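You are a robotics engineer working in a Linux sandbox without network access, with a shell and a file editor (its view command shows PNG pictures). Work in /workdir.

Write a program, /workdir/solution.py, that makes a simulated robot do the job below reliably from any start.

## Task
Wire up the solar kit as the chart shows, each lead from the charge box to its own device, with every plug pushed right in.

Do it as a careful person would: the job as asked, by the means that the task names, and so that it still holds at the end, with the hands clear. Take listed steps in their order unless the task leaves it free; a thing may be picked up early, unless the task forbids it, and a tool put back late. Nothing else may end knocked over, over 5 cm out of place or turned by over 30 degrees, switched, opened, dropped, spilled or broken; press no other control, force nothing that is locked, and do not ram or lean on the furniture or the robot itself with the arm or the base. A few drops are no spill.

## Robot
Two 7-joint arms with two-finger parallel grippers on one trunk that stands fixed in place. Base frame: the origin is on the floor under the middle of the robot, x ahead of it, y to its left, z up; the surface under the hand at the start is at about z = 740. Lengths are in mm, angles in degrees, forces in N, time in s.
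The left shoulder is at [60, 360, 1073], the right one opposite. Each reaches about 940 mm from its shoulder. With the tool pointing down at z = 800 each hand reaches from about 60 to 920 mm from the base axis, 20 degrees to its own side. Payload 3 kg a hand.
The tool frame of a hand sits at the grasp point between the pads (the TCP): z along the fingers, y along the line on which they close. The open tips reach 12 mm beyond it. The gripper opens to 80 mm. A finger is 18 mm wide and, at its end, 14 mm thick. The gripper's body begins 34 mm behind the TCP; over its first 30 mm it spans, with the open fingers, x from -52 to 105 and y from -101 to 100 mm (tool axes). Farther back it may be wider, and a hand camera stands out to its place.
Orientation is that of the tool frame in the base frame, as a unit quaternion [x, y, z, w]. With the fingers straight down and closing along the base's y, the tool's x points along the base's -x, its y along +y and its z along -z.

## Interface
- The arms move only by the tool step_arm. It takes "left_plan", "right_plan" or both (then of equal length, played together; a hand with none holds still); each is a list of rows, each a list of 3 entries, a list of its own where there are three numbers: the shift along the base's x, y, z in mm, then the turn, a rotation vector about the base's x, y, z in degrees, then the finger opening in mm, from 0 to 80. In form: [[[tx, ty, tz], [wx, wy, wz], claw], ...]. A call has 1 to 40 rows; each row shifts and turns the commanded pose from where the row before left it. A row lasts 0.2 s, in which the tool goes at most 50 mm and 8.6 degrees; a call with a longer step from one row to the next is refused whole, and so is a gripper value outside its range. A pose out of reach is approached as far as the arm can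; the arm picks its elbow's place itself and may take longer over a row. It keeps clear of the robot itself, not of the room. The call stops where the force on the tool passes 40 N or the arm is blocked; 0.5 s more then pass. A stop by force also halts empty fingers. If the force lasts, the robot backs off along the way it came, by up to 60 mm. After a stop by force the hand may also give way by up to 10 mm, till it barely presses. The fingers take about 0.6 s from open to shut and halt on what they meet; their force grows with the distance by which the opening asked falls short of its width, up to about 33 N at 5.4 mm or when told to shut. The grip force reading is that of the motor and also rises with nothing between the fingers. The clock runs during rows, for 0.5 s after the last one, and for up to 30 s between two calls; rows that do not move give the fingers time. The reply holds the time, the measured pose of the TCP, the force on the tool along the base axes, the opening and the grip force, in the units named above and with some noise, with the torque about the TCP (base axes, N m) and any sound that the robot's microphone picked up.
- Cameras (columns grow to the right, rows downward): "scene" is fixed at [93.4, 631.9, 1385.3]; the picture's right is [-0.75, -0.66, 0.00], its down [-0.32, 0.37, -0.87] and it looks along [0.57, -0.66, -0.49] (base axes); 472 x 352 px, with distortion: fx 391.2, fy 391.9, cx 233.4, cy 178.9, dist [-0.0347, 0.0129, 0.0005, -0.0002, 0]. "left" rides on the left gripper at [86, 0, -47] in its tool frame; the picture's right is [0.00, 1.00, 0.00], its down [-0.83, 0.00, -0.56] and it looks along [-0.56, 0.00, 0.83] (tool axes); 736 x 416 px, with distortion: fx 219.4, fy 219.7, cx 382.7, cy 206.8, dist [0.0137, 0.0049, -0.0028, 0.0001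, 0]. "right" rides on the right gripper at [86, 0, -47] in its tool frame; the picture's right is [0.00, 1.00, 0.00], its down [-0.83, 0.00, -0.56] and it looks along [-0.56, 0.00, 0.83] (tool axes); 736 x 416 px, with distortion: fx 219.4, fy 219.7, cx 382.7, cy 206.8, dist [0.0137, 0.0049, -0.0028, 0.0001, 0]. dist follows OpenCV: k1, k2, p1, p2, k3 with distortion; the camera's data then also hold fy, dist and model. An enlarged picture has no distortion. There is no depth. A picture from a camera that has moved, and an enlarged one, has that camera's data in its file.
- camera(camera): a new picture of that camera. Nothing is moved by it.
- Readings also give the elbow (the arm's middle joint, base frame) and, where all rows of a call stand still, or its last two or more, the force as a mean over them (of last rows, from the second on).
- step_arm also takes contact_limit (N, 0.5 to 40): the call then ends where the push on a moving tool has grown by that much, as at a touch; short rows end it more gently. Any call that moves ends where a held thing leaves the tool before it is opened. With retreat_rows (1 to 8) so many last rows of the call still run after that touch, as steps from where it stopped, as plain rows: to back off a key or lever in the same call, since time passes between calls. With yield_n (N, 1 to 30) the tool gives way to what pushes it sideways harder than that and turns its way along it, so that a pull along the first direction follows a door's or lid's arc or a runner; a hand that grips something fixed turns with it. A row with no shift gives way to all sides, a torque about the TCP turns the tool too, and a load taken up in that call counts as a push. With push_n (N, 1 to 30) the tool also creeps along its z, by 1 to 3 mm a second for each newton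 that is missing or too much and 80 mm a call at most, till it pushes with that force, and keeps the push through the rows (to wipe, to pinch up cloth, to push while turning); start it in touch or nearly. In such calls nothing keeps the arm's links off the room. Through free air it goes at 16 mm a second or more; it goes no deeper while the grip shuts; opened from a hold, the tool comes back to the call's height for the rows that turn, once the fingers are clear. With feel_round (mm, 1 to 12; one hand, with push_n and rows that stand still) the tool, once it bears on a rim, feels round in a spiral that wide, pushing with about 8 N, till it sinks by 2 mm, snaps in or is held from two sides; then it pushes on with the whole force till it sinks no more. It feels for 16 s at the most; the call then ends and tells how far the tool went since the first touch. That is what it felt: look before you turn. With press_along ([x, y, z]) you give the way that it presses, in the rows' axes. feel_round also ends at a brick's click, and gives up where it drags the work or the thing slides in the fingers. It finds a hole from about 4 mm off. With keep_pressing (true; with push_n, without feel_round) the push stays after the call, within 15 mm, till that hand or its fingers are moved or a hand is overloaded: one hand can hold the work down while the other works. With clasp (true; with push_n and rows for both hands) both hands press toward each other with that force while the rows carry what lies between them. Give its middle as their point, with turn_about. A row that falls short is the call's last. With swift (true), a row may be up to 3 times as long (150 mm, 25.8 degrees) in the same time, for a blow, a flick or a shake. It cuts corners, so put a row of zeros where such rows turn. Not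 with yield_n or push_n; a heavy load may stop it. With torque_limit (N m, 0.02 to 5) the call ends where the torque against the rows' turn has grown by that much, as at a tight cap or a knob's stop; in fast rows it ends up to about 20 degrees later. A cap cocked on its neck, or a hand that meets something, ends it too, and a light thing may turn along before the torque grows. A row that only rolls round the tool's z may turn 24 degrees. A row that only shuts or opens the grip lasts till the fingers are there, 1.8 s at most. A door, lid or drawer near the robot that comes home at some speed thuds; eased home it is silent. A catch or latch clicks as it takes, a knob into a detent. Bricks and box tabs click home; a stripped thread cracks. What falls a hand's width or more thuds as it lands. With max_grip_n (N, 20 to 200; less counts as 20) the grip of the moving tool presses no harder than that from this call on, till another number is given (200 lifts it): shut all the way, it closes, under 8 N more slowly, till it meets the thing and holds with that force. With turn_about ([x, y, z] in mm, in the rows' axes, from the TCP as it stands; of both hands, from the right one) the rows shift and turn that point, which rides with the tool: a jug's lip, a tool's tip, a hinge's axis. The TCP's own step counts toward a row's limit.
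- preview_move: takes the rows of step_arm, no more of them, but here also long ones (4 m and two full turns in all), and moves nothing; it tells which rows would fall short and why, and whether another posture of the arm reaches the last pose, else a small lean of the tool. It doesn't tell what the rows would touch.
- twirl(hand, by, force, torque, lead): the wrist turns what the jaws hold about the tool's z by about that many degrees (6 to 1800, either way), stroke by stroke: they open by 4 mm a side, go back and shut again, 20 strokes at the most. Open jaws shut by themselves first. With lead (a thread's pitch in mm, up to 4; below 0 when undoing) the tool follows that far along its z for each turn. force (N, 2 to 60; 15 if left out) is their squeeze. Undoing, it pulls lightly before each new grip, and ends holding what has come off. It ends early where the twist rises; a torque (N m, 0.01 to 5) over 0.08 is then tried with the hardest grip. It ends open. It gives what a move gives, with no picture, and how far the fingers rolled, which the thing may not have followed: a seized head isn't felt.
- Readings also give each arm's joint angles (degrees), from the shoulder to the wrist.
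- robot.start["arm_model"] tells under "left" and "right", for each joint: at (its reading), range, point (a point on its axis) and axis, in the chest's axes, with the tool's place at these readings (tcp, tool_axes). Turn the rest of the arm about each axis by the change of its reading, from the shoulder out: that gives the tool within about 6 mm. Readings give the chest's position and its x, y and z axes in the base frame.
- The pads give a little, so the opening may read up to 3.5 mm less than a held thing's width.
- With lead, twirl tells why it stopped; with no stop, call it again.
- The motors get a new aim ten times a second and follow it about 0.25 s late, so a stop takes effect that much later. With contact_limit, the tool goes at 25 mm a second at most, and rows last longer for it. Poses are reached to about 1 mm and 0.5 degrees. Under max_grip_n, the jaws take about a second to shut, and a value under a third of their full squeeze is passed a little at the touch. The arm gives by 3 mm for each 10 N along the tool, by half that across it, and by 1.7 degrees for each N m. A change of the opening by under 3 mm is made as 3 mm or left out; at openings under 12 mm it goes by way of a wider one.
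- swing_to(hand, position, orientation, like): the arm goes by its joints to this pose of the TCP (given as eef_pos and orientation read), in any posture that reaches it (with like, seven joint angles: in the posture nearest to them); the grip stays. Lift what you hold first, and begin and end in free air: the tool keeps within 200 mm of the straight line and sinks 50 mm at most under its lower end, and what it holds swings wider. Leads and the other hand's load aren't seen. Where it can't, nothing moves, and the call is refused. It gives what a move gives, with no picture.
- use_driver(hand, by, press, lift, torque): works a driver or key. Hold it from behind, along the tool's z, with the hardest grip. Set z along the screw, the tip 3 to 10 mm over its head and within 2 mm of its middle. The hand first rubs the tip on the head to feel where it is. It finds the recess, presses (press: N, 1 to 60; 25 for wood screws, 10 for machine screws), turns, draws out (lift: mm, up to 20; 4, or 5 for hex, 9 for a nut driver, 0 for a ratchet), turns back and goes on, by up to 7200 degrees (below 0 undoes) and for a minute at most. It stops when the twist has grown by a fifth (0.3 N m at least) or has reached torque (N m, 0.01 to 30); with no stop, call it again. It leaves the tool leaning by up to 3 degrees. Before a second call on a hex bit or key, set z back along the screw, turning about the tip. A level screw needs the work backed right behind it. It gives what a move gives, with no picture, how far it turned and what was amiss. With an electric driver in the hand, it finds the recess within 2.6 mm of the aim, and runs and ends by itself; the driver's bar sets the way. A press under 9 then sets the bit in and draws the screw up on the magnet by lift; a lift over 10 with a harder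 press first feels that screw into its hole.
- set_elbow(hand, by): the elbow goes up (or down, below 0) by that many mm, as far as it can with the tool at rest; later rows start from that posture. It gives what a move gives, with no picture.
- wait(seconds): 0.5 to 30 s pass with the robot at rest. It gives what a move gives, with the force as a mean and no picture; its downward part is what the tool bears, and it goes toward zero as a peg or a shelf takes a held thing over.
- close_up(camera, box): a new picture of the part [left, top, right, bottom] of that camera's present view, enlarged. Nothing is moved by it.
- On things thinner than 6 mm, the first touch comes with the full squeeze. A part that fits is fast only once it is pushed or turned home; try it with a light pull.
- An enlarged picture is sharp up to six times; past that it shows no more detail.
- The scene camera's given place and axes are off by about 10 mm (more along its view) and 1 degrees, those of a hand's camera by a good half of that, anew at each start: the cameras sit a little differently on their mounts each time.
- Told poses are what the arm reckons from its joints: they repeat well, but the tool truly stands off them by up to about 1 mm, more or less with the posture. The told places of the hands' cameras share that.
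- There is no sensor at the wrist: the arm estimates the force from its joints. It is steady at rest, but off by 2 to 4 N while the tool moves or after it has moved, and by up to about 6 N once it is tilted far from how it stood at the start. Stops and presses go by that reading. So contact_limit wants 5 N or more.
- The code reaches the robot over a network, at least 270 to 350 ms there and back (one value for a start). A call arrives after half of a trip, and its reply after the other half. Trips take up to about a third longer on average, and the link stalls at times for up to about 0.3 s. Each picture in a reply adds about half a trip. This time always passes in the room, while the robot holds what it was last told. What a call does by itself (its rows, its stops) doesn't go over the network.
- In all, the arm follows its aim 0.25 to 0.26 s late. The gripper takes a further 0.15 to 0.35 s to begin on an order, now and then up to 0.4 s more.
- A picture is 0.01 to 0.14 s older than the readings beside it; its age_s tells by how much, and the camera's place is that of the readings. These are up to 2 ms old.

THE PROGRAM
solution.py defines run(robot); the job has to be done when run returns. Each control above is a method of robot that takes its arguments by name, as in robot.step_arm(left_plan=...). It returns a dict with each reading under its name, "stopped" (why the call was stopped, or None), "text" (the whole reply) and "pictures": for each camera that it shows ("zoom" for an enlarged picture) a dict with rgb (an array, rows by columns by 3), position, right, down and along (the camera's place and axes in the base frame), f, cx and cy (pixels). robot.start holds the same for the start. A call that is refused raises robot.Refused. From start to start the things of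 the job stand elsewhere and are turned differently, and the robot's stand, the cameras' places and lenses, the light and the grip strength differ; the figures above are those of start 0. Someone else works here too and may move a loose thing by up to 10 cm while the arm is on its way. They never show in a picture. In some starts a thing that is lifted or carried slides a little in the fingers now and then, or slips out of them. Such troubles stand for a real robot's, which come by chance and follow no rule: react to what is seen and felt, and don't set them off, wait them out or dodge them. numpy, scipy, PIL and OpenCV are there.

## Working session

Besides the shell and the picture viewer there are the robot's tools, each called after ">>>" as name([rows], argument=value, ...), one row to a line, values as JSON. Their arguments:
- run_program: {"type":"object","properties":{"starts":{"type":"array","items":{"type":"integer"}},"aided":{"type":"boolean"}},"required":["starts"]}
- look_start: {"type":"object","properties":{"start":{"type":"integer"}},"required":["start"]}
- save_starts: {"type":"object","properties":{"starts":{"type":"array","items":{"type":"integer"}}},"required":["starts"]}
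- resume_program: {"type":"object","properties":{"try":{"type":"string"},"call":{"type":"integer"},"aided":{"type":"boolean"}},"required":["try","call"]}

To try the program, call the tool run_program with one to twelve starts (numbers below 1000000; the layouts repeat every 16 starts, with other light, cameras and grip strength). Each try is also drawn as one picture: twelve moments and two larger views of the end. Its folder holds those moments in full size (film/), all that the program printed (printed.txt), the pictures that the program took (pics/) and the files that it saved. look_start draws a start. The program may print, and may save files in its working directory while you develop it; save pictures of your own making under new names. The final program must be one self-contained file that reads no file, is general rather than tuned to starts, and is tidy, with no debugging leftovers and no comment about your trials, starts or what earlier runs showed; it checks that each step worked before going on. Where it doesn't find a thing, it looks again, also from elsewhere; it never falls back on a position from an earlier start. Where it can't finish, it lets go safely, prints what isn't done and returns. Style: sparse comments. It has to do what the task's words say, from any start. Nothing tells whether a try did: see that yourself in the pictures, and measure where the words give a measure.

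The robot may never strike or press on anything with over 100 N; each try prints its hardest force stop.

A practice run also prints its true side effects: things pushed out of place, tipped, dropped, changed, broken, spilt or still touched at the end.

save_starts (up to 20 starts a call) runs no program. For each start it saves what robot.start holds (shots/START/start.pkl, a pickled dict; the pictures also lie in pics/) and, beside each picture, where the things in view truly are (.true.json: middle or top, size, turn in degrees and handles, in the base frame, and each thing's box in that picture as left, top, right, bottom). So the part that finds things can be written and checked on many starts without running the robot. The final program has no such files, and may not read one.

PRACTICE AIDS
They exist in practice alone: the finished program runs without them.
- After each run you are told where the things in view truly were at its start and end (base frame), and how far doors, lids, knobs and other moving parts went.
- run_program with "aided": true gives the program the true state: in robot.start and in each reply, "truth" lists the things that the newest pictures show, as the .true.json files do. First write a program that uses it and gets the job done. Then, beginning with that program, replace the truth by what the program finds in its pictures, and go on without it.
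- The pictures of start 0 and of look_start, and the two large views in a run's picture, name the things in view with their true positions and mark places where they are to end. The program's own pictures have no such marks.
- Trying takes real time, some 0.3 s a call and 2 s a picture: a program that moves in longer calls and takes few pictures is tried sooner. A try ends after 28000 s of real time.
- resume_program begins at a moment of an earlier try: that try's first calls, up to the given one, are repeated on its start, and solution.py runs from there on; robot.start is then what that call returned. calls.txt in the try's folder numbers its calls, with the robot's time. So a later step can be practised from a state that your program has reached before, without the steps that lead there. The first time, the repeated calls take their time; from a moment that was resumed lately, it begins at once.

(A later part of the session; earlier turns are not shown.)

```bash
cd /workdir && cat build.sh && wc -l src/*.py && ls runs
```

```text
#!/bin/bash
# build.sh MAIN : debug build
cd /workdir; cat src/[a-h]_*.py src/z_dbg.py $1 > solution.py; python3 -m py_compile solution.py
  210 src/a_core.py
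  153 src/b_kit.py
  219 src/c_sight.py
  163 src/d_plan.py
  137 src/e_hands.py
  166 src/f_job.py
   11 src/m1.py
   45 src/x1.py
   50 src/x2.py
   20 src/x3.py
   54 src/x4.py
    9 src/x5.py
   32 src/x6.py
   35 src/z_dbg.py
 1304 total
002_start1
003_start0
004_start0
004_start2
004_start7
005_start7
006_start0
007_start0
008_start0
009_start18
009_start22
009_start24
009_start28
009_start31
009_start39
010_start0
011_start0
012_start17
012_start18
012_start24
012_start26
012_start31
012_start39
```

```bash
cd /workdir && cat src/a_core.py src/b_kit.py
```

```text
"""Wires up the solar kit: each lead from its socket on the charge box to its own device."""
import heapq
from dataclasses import dataclass, replace

import cv2
import numpy as np
from scipy import ndimage
from scipy.optimize import least_squares
from scipy.spatial import cKDTree
from scipy.spatial.transform import Rotation

X, Y, Z = np.eye(3)
CHART = {"red": "battery", "yellow": "panel", "white": "lamp", "green": "lantern", "blue": "fan", "black": "radio"}
FACES = {"panel": (0.26, 0.27, 0.27), "lamp": (1.05, 1.04, 1.0), "lantern": (0.3, 0.62, 0.32),
         "fan": (0.24, 0.43, 0.78), "radio": (0.54, 0.37, 0.28)}
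PAINT = {"red": (200, 35, 30), "yellow": (225, 185, 30), "white": (225, 225, 220),
         "green": (40, 135, 55), "blue": (35, 85, 185), "black": (35, 35, 38)}
BOX_SOCKETS = dict(zip(PAINT, (100, 60, 20, -20, -60, -100)))
HUES = {"red": (27, 16, 0.95), "yellow": (84, 13, 1.05), "green": (155, 30, 0.45), "blue": (-115, 35, 0.75)}
FLAT = ("blue", "black")
SOCKET_HEIGHT = 52.0
MOST_MOVES = 45


class Trouble(Exception):
    pass


def turn(axis, degrees):
    return Rotation.from_rotvec(np.multiply(axis, degrees), degrees=True).as_matrix()


def rotvec(R):
    return Rotation.from_matrix(R).as_rotvec(degrees=True)


def wrap(angle):
    return (angle + 180.0) % 360.0 - 180.0


def ramp(value, zero, one):
    return np.clip((value - zero) / (one - zero), 0, 1)


def heading(yaw):
    return turn(Z, yaw) @ X


def tool(yaw, tilt, roll=0.0):
    """Fingers down, leaning by tilt towards the heading yaw, with the camera behind them."""
    return turn(Z, yaw) @ turn(X, roll) @ turn(Y, 180.0 - tilt)


class View:
    """An undistorted picture with the place of its camera."""

    def __init__(self, picture, mount_error):
        self.rgb = np.asarray(picture["rgb"], np.uint8)
        self.f = picture["f"]
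        self.middle = np.array([picture["cx"], picture["cy"]])
        self.told_at = np.array(picture["position"], float)
        axes = np.stack([picture["right"], picture["down"], picture["along"]], 1)
        self.told_axes = Rotation.from_matrix(axes).as_matrix()
        self.correct(mount_error)

    def correct(self, mount_error):
        self.at = self.told_at + self.told_axes @ mount_error[:3]
        self.axes = self.told_axes @ turn(mount_error[3:], 1)

    def project(self, points):
        q = (np.asarray(points) - self.at) @ self.axes
        return q[..., :2] / np.maximum(q[..., 2:], 1e-3) * self.f + self.middle

    def homography(self, origin, across, down):
        lens = np.array([[self.f, 0, self.middle[0]], [0, self.f, self.middle[1]], [0, 0, 1]])
        return lens @ self.axes.T @ np.stack([across, down, origin - self.at], 1)

    def warp(self, image, origin, across, down, shape, border=cv2.BORDER_CONSTANT):
        return cv2.warpPerspective(image, self.homography(origin, across, down), shape[::-1], borderMode=border,
                                   flags=cv2.INTER_LINEAR | cv2.WARP_INVERSE_MAP)

    def plane(self, *grid):
        """The picture laid onto a plane, and where on it the picture has data."""
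        seen = self.warp(np.full(self.rgb.shape[:2], 255, np.uint8), *grid) == 255
        return self.warp(self.rgb, *grid, cv2.BORDER_REPLICATE).astype(np.float32), seen


class Arm:
    def __init__(self, robot, name, readings):
        self.robot, self.name, self.readings = robot, name, readings
        self.side = 1 if name == "left" else -1
        self.opening = float(np.clip(self.read("grip_width"), 0, 80))
        self.shoulder = np.add(robot.start["chest position"], robot.start["arm_model"][name]["point"][0])
        self.kit, self.heard = None, ""
        self.mount_error = np.zeros(6)
        self.lens = robot.start["pictures"][name]
        self.mounts = []
        self.note_mount(View(self.lens, self.mount_error))

    def read(self, what):
        return np.array(self.readings[f"{self.name}_{what}"], float)

    @property
    def at(self):
        return self.read("eef_pos")

    @property
    def axes(self):
        return Rotation.from_quat(self.read("orientation")).as_matrix()

    def note_mount(self, view):
        self.mounts.append((self.axes.T @ (view.told_at - self.at), self.axes.T @ view.told_axes))
        self.mount_at = np.mean([m[0] for m in self.mounts], 0)
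        self.mount_axes = Rotation.from_matrix([m[1] for m in self.mounts]).mean().as_matrix()

    def pose(self, at, yaw, tilt):
        """A pose of the tool, from the kit's frame to the base's."""
        return self.kit.base(at), tool(self.kit.yaw + yaw, tilt)

    def unwound(self, yaw):
        """The same heading, within the turn that the wrist can make."""
        return wrap(yaw + 50 * self.side) - 50 * self.side

    @property
    def yaw(self):
        across = self.axes[:, 1]
        return self.unwound(np.degrees(np.arctan2(-across[0], across[1])) - self.kit.yaw)

    @property
    def tilt(self):
        return np.degrees(np.arcsin(-self.axes[2, 0]))

    @property
    def place(self):
        return self.kit.local(self.at)

    def strain(self, at, yaw):
        """A cost that rises as a place and heading in the kit's frame near the end of the arm's reach."""
        way = self.kit.base(at) - self.shoulder
        twist = (self.unwound(yaw) - np.degrees(np.arctan2(way[..., 1], way[..., 0]))) * self.side
        return 30 * (ramp(twist, 110, 150) ** 2 + ramp(twist, -150, -200) ** 2
                     + ramp(np.linalg.norm(way, axis=-1), 830, 920) ** 2)

    def rows(self, poses, step=40.0, spin=8.0):
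        rows, p0, R0 = [], self.at, self.axes
        for p, R in poses:
            shift, twist = np.asarray(p) - p0, rotvec(R @ R0.T)
            n = int(max(np.linalg.norm(shift) / step, np.linalg.norm(twist) / spin)) + 1
            rows += [[(shift / n).tolist(), (twist / n).tolist(), self.opening]] * n
            p0, R0 = np.asarray(p), R
        return rows

    def still(self, n):
        return [[[0.0] * 3, [0.0] * 3, self.opening]] * n

    def play(self, rows, **options):
        """Runs the rows and returns why they were stopped, if they were."""
        for i in range(0, len(rows), 40):
            reply = self.robot.step_arm(**{f"{self.name}_plan": rows[i:i + 40]}, **options)
            self.readings.update(reply)
            self.heard += " ".join(line for line in reply["text"].splitlines() if line.startswith("heard"))
            dbg_move(self, reply, options)  #DBG
            if reply["stopped"]:
                return reply["stopped"]
        return None

    def go(self, *poses, step=40.0, spin=8.0, **options):
        return self.play(self.rows(poses, step, spin), **options)

    def reaches(self, *poses):
        rows = self.rows(poses, step=400.0, spin=70.0)
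        reply = self.robot.preview_move(**{f"{self.name}_plan": rows})
        if "fall short" in reply["text"]: dbg(reply["text"])  #DBG
        return "fall short" not in reply["text"]

    def raise_elbow(self):
        if abs(self.read("joint angles")[2]) > 25:
            self.readings.update(self.robot.set_elbow(hand=self.name, by=250))
            dbg_move(self, self.readings, 'elbow')  #DBG

    def shift(self, by, step=40.0, **options):
        n = int(np.linalg.norm(by) / step) + 1
        return self.play([[(np.asarray(by) / n).tolist(), [0.0] * 3, self.opening]] * n, **options)

    def grip(self, opening, **options):
        self.opening = float(opening)
        self.play(self.still(2), **options)
        return float(self.read("grip_width"))

    def look(self, points):
        """An enlarged picture of the part of the view that holds these points."""
        axes = self.axes @ self.mount_axes
        q = (np.asarray(points) - self.at - self.axes @ self.mount_at) @ axes - self.mount_error[:3]
        q = q @ turn(self.mount_error[3:], 1)
        pixels = q[:, :2] / np.maximum(q[:, 2:], 1.0) * self.lens["f"] + [self.lens["cx"], self.lens["cy"]]
        full = np.array(self.lens["rgb"].shape[1::-1])
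        low, high = np.clip(pixels.min(0), 0, full), np.clip(pixels.max(0), 0, full)
        size = full * np.clip(((high - low) / full).max(), 1 / 6, 0.98)
        low = np.clip((low + high - size) / 2, 0, full - size)
        box = [int(v) for v in (*low, *(low + size))]
        view = View(self.robot.close_up(camera=self.name, box=box)["pictures"]["zoom"], self.mount_error)
        if len(self.mounts) < 30:
            self.note_mount(view)
        return view


def around(centre, half):
    return np.asarray(centre) + np.array([[a, b, c] for a in (-1, 1) for b in (-1, 1) for c in (-1, 1)]) * half


# ---- the sockets ----

def plate_pattern(flat, u, v, ground, plate=185.0):
    """A socket's light plate and dark hole, drawn over the coordinates u, v (mm from its middle)."""
    def inside(distance):
        return np.clip(0.5 - distance / 0.6, 0, 1)[..., None]

    hole = np.maximum(abs(u) - 7.0, abs(v) - 3.2) if flat else np.hypot(u, v) - 3.6
    image = ground + (plate - ground) * inside(np.maximum(abs(u) - 11, abs(v) - 8))
    return (image + (40.0 - image) * inside(hole)).astype(np.float32)


def box_pattern():
    """The front of the charge box at 1 mm a pixel: six sockets, each under the colour of its lead."""
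    v, u = np.mgrid[42:-17:-1, 122:-123:-1].astype(float)
    image = np.full(u.shape + (3,), 80.0)
    for colour, y in BOX_SOCKETS.items():
        image = plate_pattern(colour in FLAT, u - y, v, image)
        image[(abs(u - y) <= 16) & (abs(v - 33) <= 5)] = PAINT[colour]
    return cv2.GaussianBlur(image, (0, 0), 1.2)


def best_match(image, pattern):
    """Score and sub-pixel place (column, row) of the pattern's corner."""
    scores = cv2.matchTemplate(image, pattern, cv2.TM_CCOEFF_NORMED)
    _, score, _, (c, r) = cv2.minMaxLoc(scores)
    if not (0 < r < scores.shape[0] - 1 and 0 < c < scores.shape[1] - 1):
        return 0.0, np.array([c, r], float)
    fine = [(a - b) / min(2 * (a - 2 * m + b), -1e-9) for a, m, b in (scores[r, c - 1:c + 2], scores[r - 1:r + 2, c])]
    return score, np.array([c, r]) + fine


def find_box(view, guess, yaw, reach):
    """The middle of the box's row of sockets, sought within reach (ahead, aside, up) of a guess."""
    ahead, left = heading(yaw), heading(yaw + 90)
    pattern, best = box_pattern(), (0.0, None)
    shape = (pattern.shape[0] + 2 * reach[2], pattern.shape[1] + 2 * reach[1])
    for depth in np.arange(-reach[0], reach[0] + 1, 4.0):
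        corner = guess + ahead * depth + left * reach[1] + Z * reach[2]
        image, seen = view.plane(corner + left * 122 + Z * 42, -left, -Z, shape)
        image[~seen] = 80
        score, (c, r) = best_match(cv2.GaussianBlur(image, (0, 0), 1.0), pattern)
        if score > best[0]:
            best = score, corner - left * c - Z * r
    return best[1] if best[0] > 0.5 else None


def find_plate(view, guess, yaw, flat, reach=5.0, pale=False):
    """The middle of a socket on the upright plane through the guess."""
    left, cell = heading(yaw + 90), 0.2
    v, u = np.mgrid[50:-51:-1, 70:-71:-1] * cell
    pattern = plate_pattern(flat, u, v, np.full(u.shape + (1,), 205.0 if pale else 70.0))[..., 0]
    n = int(reach / cell)
    corner = guess + (left + Z) * n * cell
    image, seen = view.plane(corner + left * 14 + Z * 10, -left * cell, -Z * cell, (101 + 2 * n, 141 + 2 * n))
    score, (c, r) = best_match(cv2.GaussianBlur(image.min(2), (0, 0), 1.0), cv2.GaussianBlur(pattern, (0, 0), 1.5))
    if score < 0.75 or not seen[int(r):int(r) + 101, int(c):int(c) + 141].all():
        return None
    return corner - (left * c + Z * r) * cell


def box_sightings(view, middle, yaw):
    sightings = []
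    for colour, y in BOX_SOCKETS.items():
        place = find_plate(view, middle + heading(yaw + 90) * y, yaw, colour in FLAT)
        if place is not None:
            sightings.append((y, *view.project(place)))
    return np.array(sightings)


def adjust(seen, middle, yaw):
    """The camera's mounting error and the box's place that best explain all sightings."""
    def misfit(x):
        parts = [x[:3] / 30.0, x[3:6] / 2.0, x[9:] / 30.0]
        for view, sightings in seen:
            view.correct(x[:6])
            places = x[6:9] + sightings[:, :1] * heading(x[9] + 90)
            parts.append((view.project(places) - sightings[:, 1:]).ravel() * 250.0 / view.f)
        return np.concatenate(parts)

    fit = least_squares(misfit, np.r_[np.zeros(6), middle, yaw], loss="soft_l1", f_scale=0.5)
    return fit.x[:6], fit.x[6:9], fit.x[9], np.sqrt(np.mean(misfit(fit.x)[7:] ** 2))


class Kit:
    """The kit as one arm and its camera see it. Its frame: x into the sockets, y to the left, z up from the table."""

    def __init__(self, middle, yaw):
        self.middle, self.yaw = middle, yaw
        self.axes = turn(Z, yaw)
        self.origin = middle - Z * SOCKET_HEIGHT

    def base(self, points):
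        return self.origin + np.asarray(points, float) @ self.axes.T

    def local(self, points):
        return (np.asarray(points) - self.origin) @ self.axes


def facing(arm, target, R, distance):
    """The pose that shows the target clear of the fingers."""
    ray = R @ arm.mount_axes @ turn(X, 6) @ Z
    return target - ray * distance - R @ arm.mount_at, R


def calibrate(arm, middle):
    """Looks at the charge box from several sides to learn how the camera sits on the hand."""
    seen, yaw, error = [], 0.0, np.inf
    arm.opening = 80.0
    for distance, swing, tilt, roll in ((340, 0, 20, 0), (270, -35, 30, 0), (270, 35, 30, 0), (260, 0, 30, 30),
                                        (260, 0, 30, -30), (330, 0, 5, 0), (210, 0, 40, 0), (215, 0, 28, 0)):
        arm.go(facing(arm, middle, tool(yaw + swing * arm.side, tilt, roll), distance))
        view = arm.look(around(middle + Z * 12, (10, 140, 45)))
        found = find_box(view, middle, yaw, (28, 25, 25) if seen else (60, 60, 45))
        sightings = [] if found is None else box_sightings(view, found, yaw)
        if len(sightings) >= 3:
            seen.append((view, sightings))
            arm.mount_error, middle, yaw, error = adjust(seen, found, yaw)
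    dbg('calib', arm.name, [len(s) for _, s in seen], arm.mount_error, middle, yaw, error)  #DBG
    if len(seen) < 5 or error > 1.0:
        raise Trouble(f"the {arm.name} camera could not measure the charge box")
    return Kit(middle, yaw)


def device_lead(view, kit, place):
    """The lead that the chart gives to the device round this socket, which is known by its face."""
    face = view.plane(place + kit.axes @ [0, 20, 50], -kit.axes[:, 1], -Z, (75, 41))[0] + 8
    plate = np.median(face[[44, 56], 12:29], (0, 1))
    paint = np.log(np.median(face[62:72, 12:29], (0, 1)) / plate)
    device = min(FACES, key=lambda name: np.linalg.norm(paint - np.log(FACES[name])) + 2 * np.std(paint - np.log(FACES[name])))
    lettering = np.log(face[3:13] / plate)
    if device == "panel" and np.mean(lettering[..., 1] - lettering[..., 2] > 0.45) > 0.08:
        device = "battery"
    return next(colour for colour in CHART if CHART[colour] == device)


def find_devices(arm, kit, distance):
    """The sockets of the devices on this arm's side of the charge box, by the colour of their lead."""
    sightings = {}
    for middle in arm.side * np.array([200, 310, 420]):
        arm.go(facing(arm, kit.base([0, middle, SOCKET_HEIGHT]), tool(kit.yaw, 26), distance))
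        view = arm.look(kit.base(around((0, middle, 65), (5, 90, 45))))
        for y in middle + arm.side * np.arange(-64, 65, 8):
            guess = kit.base([0, y, SOCKET_HEIGHT])
            for flat, pale in ((False, False), (True, False), (False, True)):
                place = find_plate(view, guess, kit.yaw, flat, pale=pale)
                colour = None if place is None else device_lead(view, kit, place)
                if colour and (colour in FLAT, CHART[colour] == "lamp") == (flat, pale):
                    sightings.setdefault(colour, []).append(kit.local(place))
    dbg('devices', {c: np.array(p) for c, p in sightings.items()})  #DBG
    return {colour: np.median(places, 0) for colour, places in sightings.items() if np.ptp(places, axis=0).max() < 5}
```

```bash
cd /workdir && cat src/c_sight.py src/d_plan.py
```

```text
# ---- the leads ----

TIP_LIKENESS, SHADOW_LIKENESS = {"white": 0.4}, {"black": 0.5}


def body_half(colour):
    return np.array([15.0, 9.0, 6.0] if colour in FLAT else [15.0, 7.0, 7.0])


class Plug:
    """A plug in the kit's frame: x, y, z of its body's middle, then yaw, pitch and roll. Its own x is its tip's way."""

    def __init__(self, colour, pose):
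        self.colour, self.pose, self.half = colour, np.array(pose, float), body_half(colour)
        self.at, self.yaw = self.pose[:3], wrap(self.pose[3])
        self.axes = Rotation.from_euler("ZYX", self.pose[3:], degrees=True).as_matrix()
        self.score, self.cord = 0.0, np.zeros((0, 3))

    def outline(self, eye, rays):
        """How much of each ray's pixel the body with its sleeve, and the metal tip, cover."""
        eye, rays = (eye - self.at) @ self.axes, rays @ self.axes
        j, k = [1, 2, 0], [2, 0, 1]
        a, b = rays[:, j], rays[:, k]
        length = np.hypot(a, b) + 1e-9
        a, b = a / length, b / length

        def cover(x, half, radius):
            o, h = eye - X * x, np.subtract(half, radius)
            gaps = abs(o[j] * b - o[k] * a) - h[j] * abs(b) - h[k] * abs(a)
            return 0.5 - 0.5 * np.tanh((gaps.max(1) - radius) / 1.0)

        tip = (5, 6, 2.3) if self.colour in FLAT else (5, 2.7, 2.7)
        body, tip = np.maximum(cover(0, self.half, 2.2), cover(-19, (6, 3.7, 3.7), 3.0)), cover(20, tip, 1.5)
        return (body * (1 - tip), tip) if eye[0] > 15 else (body, tip * (1 - body))

    def points(self):
        body = np.mgrid[-1:1:7j, -1:1:3j, -1:1:3j].reshape(3, -1).T * self.half
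        ends = [[x, y, z] for x in (-24, -20, 20, 24) for y in (-3.5, 3.5) for z in (-2, 3)]
        return self.at + np.vstack([body, ends]) @ self.axes.T


class Shot:
    """A view of the table in the kit's frame, with each pixel's likeness to the colours of the leads."""

    def __init__(self, view, kit):
        self.view, self.kit, self.eye = view, kit, kit.local(view.at)
        v, u = np.indices(view.rgb.shape[:2], np.float32)
        self.rays = np.dstack([u - view.middle[0], v - view.middle[1], u * 0 + view.f]) @ (view.axes.T @ kit.axes)
        reach = self.eye[0] + self.rays[..., 0] * self.eye[2] / np.maximum(-self.rays[..., 2], 1e-3)
        self.on_table = reach < -17
        level = np.log(cv2.GaussianBlur(view.rgb.astype(np.float32), (0, 0), 0.6) + 8)
        table = self.table_level(level)
        unshaded = cv2.blur(cv2.morphologyEx(table, cv2.MORPH_CLOSE, np.ones((21, 21))), (5, 5))
        self.masks = self.colours(*(level - cv2.resize(t, level.shape[1::-1]) for t in (table, unshaded)))

    def table_level(self, level):
        """The bare table's colour at each pixel, shadows included."""
        small, bare = level[2::4, 2::4], self.on_table[2::4, 2::4]
        table = np.median(small[bare], 0)
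        for size, spread in ((15, 9.0), (9, 0.3)):
            off = small - table
            bare = bare & (np.ptp(off, axis=2) < 0.22) & (abs(off.mean(2)) < spread)
            nearest = ndimage.distance_transform_edt(~bare, return_distances=False, return_indices=True)
            table = cv2.medianBlur(((small[tuple(nearest)] - 2) * 70 + 0.5).astype(np.uint8), size) / 70 + 2
        return cv2.blur(table.astype(np.float32), (3, 3))

    def colours(self, off, off_unshaded):
        light, a, b = off.mean(2), off[..., 0] - off[..., 1], (off[..., 0] + off[..., 1]) / 2 - off[..., 2]
        hue, strength = np.degrees(np.arctan2(b, a)), np.hypot(a, b)
        grey = ramp(strength, 0.3, 0.15)
        masks = {"white": ramp(light, 0.05, 0.45) * grey,
                 "black": ramp(off_unshaded.mean(2), -0.1, -0.65) * grey * self.on_table}
        for colour, (middle, width, full) in HUES.items():
            masks[colour] = ramp(strength, 0.15 * full, full) * ramp(abs(wrap(hue - middle)), width + 8, width)
        return masks

    def window(self, plug):
        corners = self.view.project(self.kit.base(around(plug.at, (32, 32, 10))))
        low, high = np.maximum(corners.min(0), 0).astype(int), np.maximum(corners.max(0), 0).astype(int)
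        return np.s_[low[1]:high[1], low[0]:high[0]]

    def without(self, plugs, colour):
        mask = self.masks[colour].copy()
        for plug in plugs:
            window = self.window(plug)
            covered = np.max(plug.outline(self.eye, self.rays[window].reshape(-1, 3)), 0)
            mask[window] *= covered.reshape(mask[window].shape) < 0.02
        return mask


def fit_plug(plug, shots, known=()):
    """The pose near this one whose outline best matches the colour in all shots."""
    data = []
    for shot in shots:
        window = shot.window(plug)
        rays = shot.rays[window].reshape(-1, 3)
        nearest = (plug.at - shot.eye) @ rays.T / (rays ** 2).sum(1)
        passing = (shot.eye + rays * nearest[:, None] - plug.at) @ plug.axes
        near = np.flatnonzero((abs(passing[:, 0]) < 28) & (np.hypot(passing[:, 1], passing[:, 2]) < 16))
        near = np.random.default_rng(0).permutation(near)[:900]
        masks = {colour: mask[window].ravel()[near] for colour, mask in shot.masks.items()}
        own = masks.pop(plug.colour)
        foreign = np.max([ramp(m, 0.75, 1.0) if colour == "black" else m for colour, m in masks.items()], 0)
        free = 1 - np.max([p.outline(shot.eye, rays[near])[0] for p in known] + [0 * own], 0)
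        data.append((shot.eye, rays[near], own * free, 1 - foreign, free))

    def compare(trial):
        parts = []
        for eye, rays, own, clear, free in data:
            body, tip = trial.outline(eye, rays)
            parts.append([body * free, tip, own, clear])
        return np.hstack(parts)

    def misfit(pose):
        trial = Plug(plug.colour, pose)
        body, tip, own, weight = compare(trial)
        expected = body + TIP_LIKENESS.get(plug.colour, 0) * tip + SHADOW_LIKENESS.get(plug.colour, 0) * (1 - body - tip)
        sunk = max(abs(trial.axes[2]) @ (trial.half - 2.2) + 2.2 - pose[2], 0)
        return np.r_[(pose - plug.pose) / (6, 6, 3, 30, 5, 5), 5 * sunk, (expected - own) * weight]

    fit = least_squares(misfit, plug.pose, method="lm", x_scale=(1, 1, 1, 4, 4, 6), ftol=2e-3, max_nfev=70)
    found = Plug(plug.colour, fit.x)
    body, tip, own, weight = compare(found)
    inside, outside = body * weight, (1 - body + (8 if plug.colour in FLAT else 0) * tip) * weight
    found.score = inside @ own / (inside.sum() + 20) - outside @ own / (outside.sum() + 20)
    return found


class Scene:
    """The loose plugs and the cords on the table, from shots taken from several places."""
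    CELL, SHAPE = 2.0, (210, 400)
    LOW, HIGH = np.arange(2.0, 18, 3), np.arange(21.0, 58, 4)

    def __init__(self, shots, y, loose):
        self.shots, self.corner = shots, np.array([-430.0, y - 400.0])
        self.plugs, self.cords = [], {}
        for colour in PAINT:
            hull = self.hull([shot.masks[colour] for shot in shots], self.LOW)
            plugs = self.find_plugs(colour, hull, loose[colour])
            likeness, height = self.cord_map(colour, plugs)
            for plug in plugs:
                plug.cord = self.follow_cord(plug, likeness, height)[0]
            self.plugs += plugs
            self.cords[colour] = self.ridge(likeness, height, 0.7 if colour == "black" else 0.35)

    def grid(self, kit, z):
        return kit.base([*self.corner, z]), kit.axes[:, 1] * self.CELL, kit.axes[:, 0] * self.CELL

    def hull(self, masks, heights):
        """How far all shots agree on the colour, for each place at each height."""
        return np.min([[shot.view.warp(mask, *self.grid(shot.kit, z), self.SHAPE) for z in heights]
                       for shot, mask in zip(self.shots, masks)], 0)

    def find_plugs(self, colour, hull, count):
        yaws = np.arange(0, 180, 15.0)
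        u, v = np.mgrid[-21:22:3, -12:13:3].reshape(2, -1)
        width = body_half(colour)[1]
        solid = (abs(u) < 15) & (abs(v) < width)
        empty = (abs(u) > 15) & (abs(v) > 4) | (abs(v) > width)
        weights = solid / solid.sum() - 0.7 * empty / empty.sum()
        offsets = np.stack([turn(Z, yaw)[:2, :2] @ [u, v] for yaw in yaws], 1) / self.CELL
        guesses = []
        for z, layer in zip(self.LOW[2::2], hull[2::2]):
            thick = cv2.blur(layer, (5, 5))
            for cell in np.argwhere(thick > 0.45)[:1000 * count]:
                scores = ndimage.map_coordinates(layer, offsets + cell[:, None, None], order=1) @ weights
                guesses.append((scores.max() - z / 100, [*(self.corner + cell * self.CELL), z, yaws[scores.argmax()], 0, 0]))
        plugs, tried = [], []
        for _, pose in sorted(guesses, reverse=True):
            if len(plugs) == count or len(tried) > count + 1:
                break
            if not any((abs((pose[:3] - p.at) @ p.axes)[:2] < (20, 11)).all() for p in tried):
                tried.append(self.either_way(Plug(colour, pose), plugs, hull[:3].max(0)))
                if tried[-1].score > 0.35:
                    plugs.append(tried[-1])
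        return plugs

    def either_way(self, guess, known, likeness):
        """Fits the plug both ways round and keeps the way that has its cord behind it."""
        ahead = fit_plug(guess, self.shots, known)
        back = fit_plug(Plug(guess.colour, [*ahead.at, ahead.yaw + 180, 0, 0]), self.shots, known)
        merits = [plug.score + 0.2 * self.follow_cord(plug, likeness, likeness, 10)[1] for plug in (ahead, back)]
        ahead.other = back.other = abs(merits[0] - merits[1])  #DBG
        return ahead if merits[0] > merits[1] else back

    def cord_map(self, colour, plugs):
        """Seen from above: how like this cord each place is, and at what height."""
        masks = [shot.without(plugs, colour) for shot in self.shots]
        low = self.hull(masks, self.LOW)
        lying = cv2.dilate(low[0], np.ones((3, 3)))
        for shot, mask in zip(self.shots, masks):
            onto_picture = shot.view.homography(*self.grid(shot.kit, self.LOW[0]))
            mask *= cv2.warpPerspective(lying, onto_picture, mask.shape[::-1]) < 0.35
        hull = np.vstack([low, self.hull(masks, self.HIGH)])
        level = np.argmax([cv2.GaussianBlur(layer ** 2, (0, 0), 1.5) for layer in hull], 0)
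        return np.take_along_axis(hull, level[None], 0)[0], np.r_[self.LOW, self.HIGH][level]

    def ridge(self, likeness, height, least):
        found = (likeness > least) & (likeness > 0.8 * cv2.dilate(likeness, np.ones((3, 3))))
        found &= likeness - cv2.morphologyEx(likeness, cv2.MORPH_OPEN, np.ones((7, 7))) > 0.3
        points = np.c_[self.corner + np.argwhere(found) * self.CELL, height[found]]
        return points[(points[:, 0] < -18) & (points[:, 0] < -0.6 * points[:, 2])]

    def follow_cord(self, plug, likeness, height, steps=50):
        """Points 5 mm apart along the cord from the plug's sleeve on, and how plain it was to see."""
        point, yaw, path, total = (plug.at - plug.axes[:, 0] * 25)[:2], plug.yaw + 180, [], 0.0
        bends = np.arange(-36, 37, 4.0)
        while len(path) < steps:
            ways = np.stack([np.cos(np.radians(yaw + bends)), np.sin(np.radians(yaw + bends))])
            cells = ((point - self.corner)[:, None, None] + ways[..., None] * np.arange(3, 22, 2.0)) / self.CELL
            scores = ndimage.map_coordinates(likeness, cells, order=1).mean(1) - abs(bends) / 400
            best = scores.argmax()
            if scores[best] < 0.12 and len(path) > 3:
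                break
            point, yaw, total = point + ways[:, best] * 5, yaw + bends[best], total + scores[best]
            path.append([*point, np.median(ndimage.map_coordinates(height, cells[:, best, :3], order=0))])
        return np.array(path), total / steps


# ---- what to do next ----

FINGER = 14.5
OPEN_GROUND = -160.0
HAND_PARTS = [((0, 0, -72), (18, 101, 38)), ((-35, 0, -62), (17, 45, 17)), ((69, 0, -72), (19, 30, 25)),
              ((77, 0, -82), (28, 30, 20))]
HAND_CORNERS = np.vstack([around(*part) for part in HAND_PARTS])


def tip_drop(tilt):
    """How far the fingers reach below the TCP."""
    return 12 * np.cos(np.radians(tilt)) + 9 * np.sin(np.radians(tilt))


def distances(points, others):
    return cKDTree(others).query(points)[0] if len(others) else np.full(np.shape(points)[:-1], np.inf)


@dataclass(eq=False)
class Socket:
    """The radio is the tallest thing in the row: the hand must lean back further and hold the plug shorter there."""
    colour: str
    owner: str
    at: np.ndarray
    filled: bool = False

    def __post_init__(self):
        self.tilt, self.set_back = (31.0, 11.0) if self.owner == "radio" else (28.0, 7.5)

    def seated_plug(self):
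        return Plug(self.colour, [*(self.at - X * 15.5), 0, 0, 0])


@dataclass(eq=False)
class Move:
    """A way to get at a plug: where the hand goes down, in the kit's frame, and what it does from there."""
    kind: str
    plug: Plug
    at: np.ndarray
    yaw: float
    tilt: float
    opening: float
    cost: float
    widths: tuple = (0.0, 0.0)
    behind: float = 0.0
    twist: float = 0.0
    arm: Arm = None
    socket: Socket = None

    def wall_gap(self):
        return -(self.at + HAND_CORNERS @ tool(self.yaw, self.tilt).T)[:, 0].max()


class Surroundings:
    """Everything on the table but one plug and the first stretch of its cord."""

    def __init__(self, scene, plug, seated):
        self.plug = plug
        self.others = [p for p in scene.plugs if p is not plug]
        self.solid = np.vstack([p.points() for p in self.others + seated] + [np.zeros((0, 3))])
        own = np.vstack([plug.at - plug.axes[:, 0] * 25, plug.cord[:32]])
        self.cords = np.vstack([points[distances(points[:, :2], own[:, :2]) > 4.5] if colour == plug.colour else points
                                for colour, points in scene.cords.items()])
        for other in scene.plugs:
            q = (self.cords - other.at) @ other.axes
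            glint = (abs(q - (21, 0, 0)) < (7, other.half[1] - 1, 7)).all(1)
            self.cords = self.cords[~glint & ~(abs(q + (0, 0, 4)) < other.half + (1, 0.5, 0)).all(1)]

    def hindrance(self, move):
        """A cost for all that the hand would meet or pinch on its way down."""
        R, cost = tool(move.yaw, move.tilt), 0.0
        for points, size, weights in ((self.solid, 1.5, (6.0, 2.0)), (self.cords, 2.5, (0.5, 0.03))):
            points = points[(abs(points - move.at) < 135).all(1)]
            q = (points - move.at - np.array([0, 8, 16, 30, 45])[:, None, None] * Z) @ R
            flare = 0.6 * np.clip(-4 - q[..., 2], 0, 24)
            fingers = np.max([abs(q[..., 0]) - 9, abs(q[..., 1]) - move.opening / 2 - FINGER - flare, q[..., 2] - 12], 0)
            rest = np.min([(abs(q - centre) - half).max(2) for centre, half in HAND_PARTS], 0)
            for gaps, weight in zip((fingers, rest), weights):
                cost += weight * ramp(gaps.min(0), size, size - 3).sum()
        return cost

    def nose_covered(self, move):
        """Whether a cord lies across the plug ahead of the fingers."""
        q = (self.cords - self.plug.at) @ self.plug.axes
        behind = max((move.at - self.plug.at) @ self.plug.axes[:, 0], -30)
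        return np.sum((q[:, 0] > behind) & (q[:, 0] < 26) & (abs(q[:, 1]) < 14) & (q[:, 2] > 3) & (q[:, 2] < 30)) > 3

    def take(self, socket):
        """The grip that plugs in: by the rear of the body, with the hand leaning back from the socket."""
        plug, width = self.plug, 2 * self.plug.half[1]
        at = plug.at - heading(plug.yaw) * socket.set_back
        raised = max(plug.at[2] - plug.half[2] - 0.7, 0)
        at[2] = tip_drop(socket.tilt) + 1.0 + raised
        askew = ramp(abs(plug.pose[4]), 4, 9) * 6 + ramp(raised, 1, 5) * 3
        for slack, cost in ((9, 0.0), (5, 0.5)):
            yield Move("plug in", plug, at, plug.yaw, socket.tilt, width + slack, cost + askew,
                       (width - 2.5, width + 1), socket.set_back, socket=socket)

    def holds(self):
        """Grips that will do to lay the plug elsewhere: by its body, sleeve or tip, or by its cord."""
        plug, width = self.plug, 2 * self.plug.half[1]
        spots = []
        for along, size, cost in ((0, width, 0.0), (-8, width, 0.2), (8, width, 0.3), (-25.5, 8, 0.6), (25.5, 12, 2.5)):
            point = plug.at + plug.axes[:, 0] * along
            floor = max(point[2] - 6, 1.0)
            spots += [(point, plug.yaw, floor, size + slack, -along, cost + extra) for slack, extra in ((9, 0.0), (5, 0.5))]
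            if abs(along) < 15:
                spots.append((point, plug.yaw, floor + 4.2, size + 6, -along, cost + 1.2))
        for i in range(1, min(len(plug.cord) - 1, 24), 2):
            way = plug.cord[i - 1] - plug.cord[i + 1]
            floor = max(plug.cord[i, 2] - 8, 0.5)
            spots.append((plug.cord[i], np.degrees(np.arctan2(way[1], way[0])), floor, 14, 30 + 5 * i, 2.0 + 0.12 * i))
        for point, yaw, floor, opening, behind, cost in spots:
            for tilt, twist in ((0, 0), (0, 180)) + ((20, 0), (20, 180), (20, 20), (20, -20)) * int(point[0] > -110):
                at = np.array([*point[:2], floor + tip_drop(tilt)]) - heading(yaw + twist) * tilt / 8
                skewed = twist % 180 != 0
                yield Move("lay aside", plug, at, yaw + twist, tilt, opening + 7 * skewed,
                           cost + tilt / 40 + 0.5 * (twist == 180) + skewed, (0.8, width + 5), behind, twist)

    def rakes(self):
        """Shut fingers go down behind a plug that lies too near the devices for a grip, and draw it out."""
        plug = self.plug
        own = np.vstack([plug.points(), plug.cord])
        spots = [(plug.at, 1.0, own[:-len(plug.cord)])]
        spots += [(plug.cord[i], 0.15 * i, own[:len(own) - len(plug.cord) + i + 5]) for i in range(1, len(plug.cord), 2)]
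        for point, cost, part in spots:
            part = part[abs(part[:, 1] - point[1]) < FINGER + 1.5]
            for tilt, margin in ((10, 5.0), (10, 3.0), (29, 5.0), (29, 3.0)):
                at = np.array([0.0, point[1], tip_drop(tilt) + 1.0])
                touching = (part[:, 0] + (9 + (part[:, 2] - at[2]) * np.sin(np.radians(tilt))) / np.cos(np.radians(tilt))).max() + 2
                at[0] = min(touching + margin, -26.5)
                move = Move("draw out", plug, at, 0.0, tilt, 0.0, 2.0 + cost + 0.25 * (touching + 5 - at[0]) ** 1.5)
                for points, weight in ((self.solid, 0.06), (self.cords, 0.04)):
                    swept = (abs(points[:, 1] - at[1]) < FINGER + 3) | (abs(points[:, 1] - plug.at[1]) < 25)
                    move.cost += weight * np.sum(swept & (points[:, 0] < at[0]) & (points[:, 0] > -150))
                yield move

    def resting_places(self, move, next_arm, sockets):
        """Poses (x, y, yaw) on open ground for the plug, the best first."""
        plug = self.plug
        x, y, yaw = np.mgrid[-310:-175:12, -216:217:12, -80:81:20].reshape(3, -1).astype(float)
        places, ways = np.c_[x, y], np.c_[np.cos(np.radians(yaw)), np.sin(np.radians(yaw))]
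        clutter = np.vstack([self.solid, self.cords])[:, :2]
        cost = sum(weight * ramp(distances(places + ways * along, points), clear, 0) ** 1.5
                   for along, points, clear, weight in ((-5, clutter, 42, 25), (20, clutter, 20, 6), (-35, clutter, 15, 2),
                                                        (-55, self.solid[:, :2], 25, 4), (-105, self.solid[:, :2], 45, 6)))
        anchor = plug.cord[-1, :2] if len(plug.cord) > 25 else (plug.at - plug.axes[:, 0] * 230)[:2]
        pull = places - anchor
        cost += 1.5 * (1 - (pull * ways).sum(1) / np.linalg.norm(pull, axis=1))
        trail = anchor + (pull - ways * 70) * np.linspace(0, 1, 12)[:, None, None]
        for other in self.others:
            cost += 1.5 * ramp(np.linalg.norm(trail - other.at[:2], axis=2).min(0), 45, 15)
        ends = [p.at for p in self.others if p.colour == plug.colour] + [s.at for s in sockets if s.filled]
        for end in ends:
            cost += 20 * ramp(np.linalg.norm(places - end[:2], axis=1), 380, 480)
        way_there = np.linalg.norm(places - plug.at[:2], axis=1)
        cost += way_there / 200 + 3 * ramp(way_there, 50, 20) + abs(wrap(yaw - plug.yaw)) / 120 + ramp(x, -270, -180)
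        hands = places - ways * move.behind
        cost += 10 * ramp(hands[:, 0], -330, -360) + move.arm.strain(np.c_[hands, 0 * x], yaw + move.twist)
        cost += next_arm.strain(np.c_[places, 0 * x], yaw)
        return np.c_[x, y, yaw][np.argsort(cost)]
```

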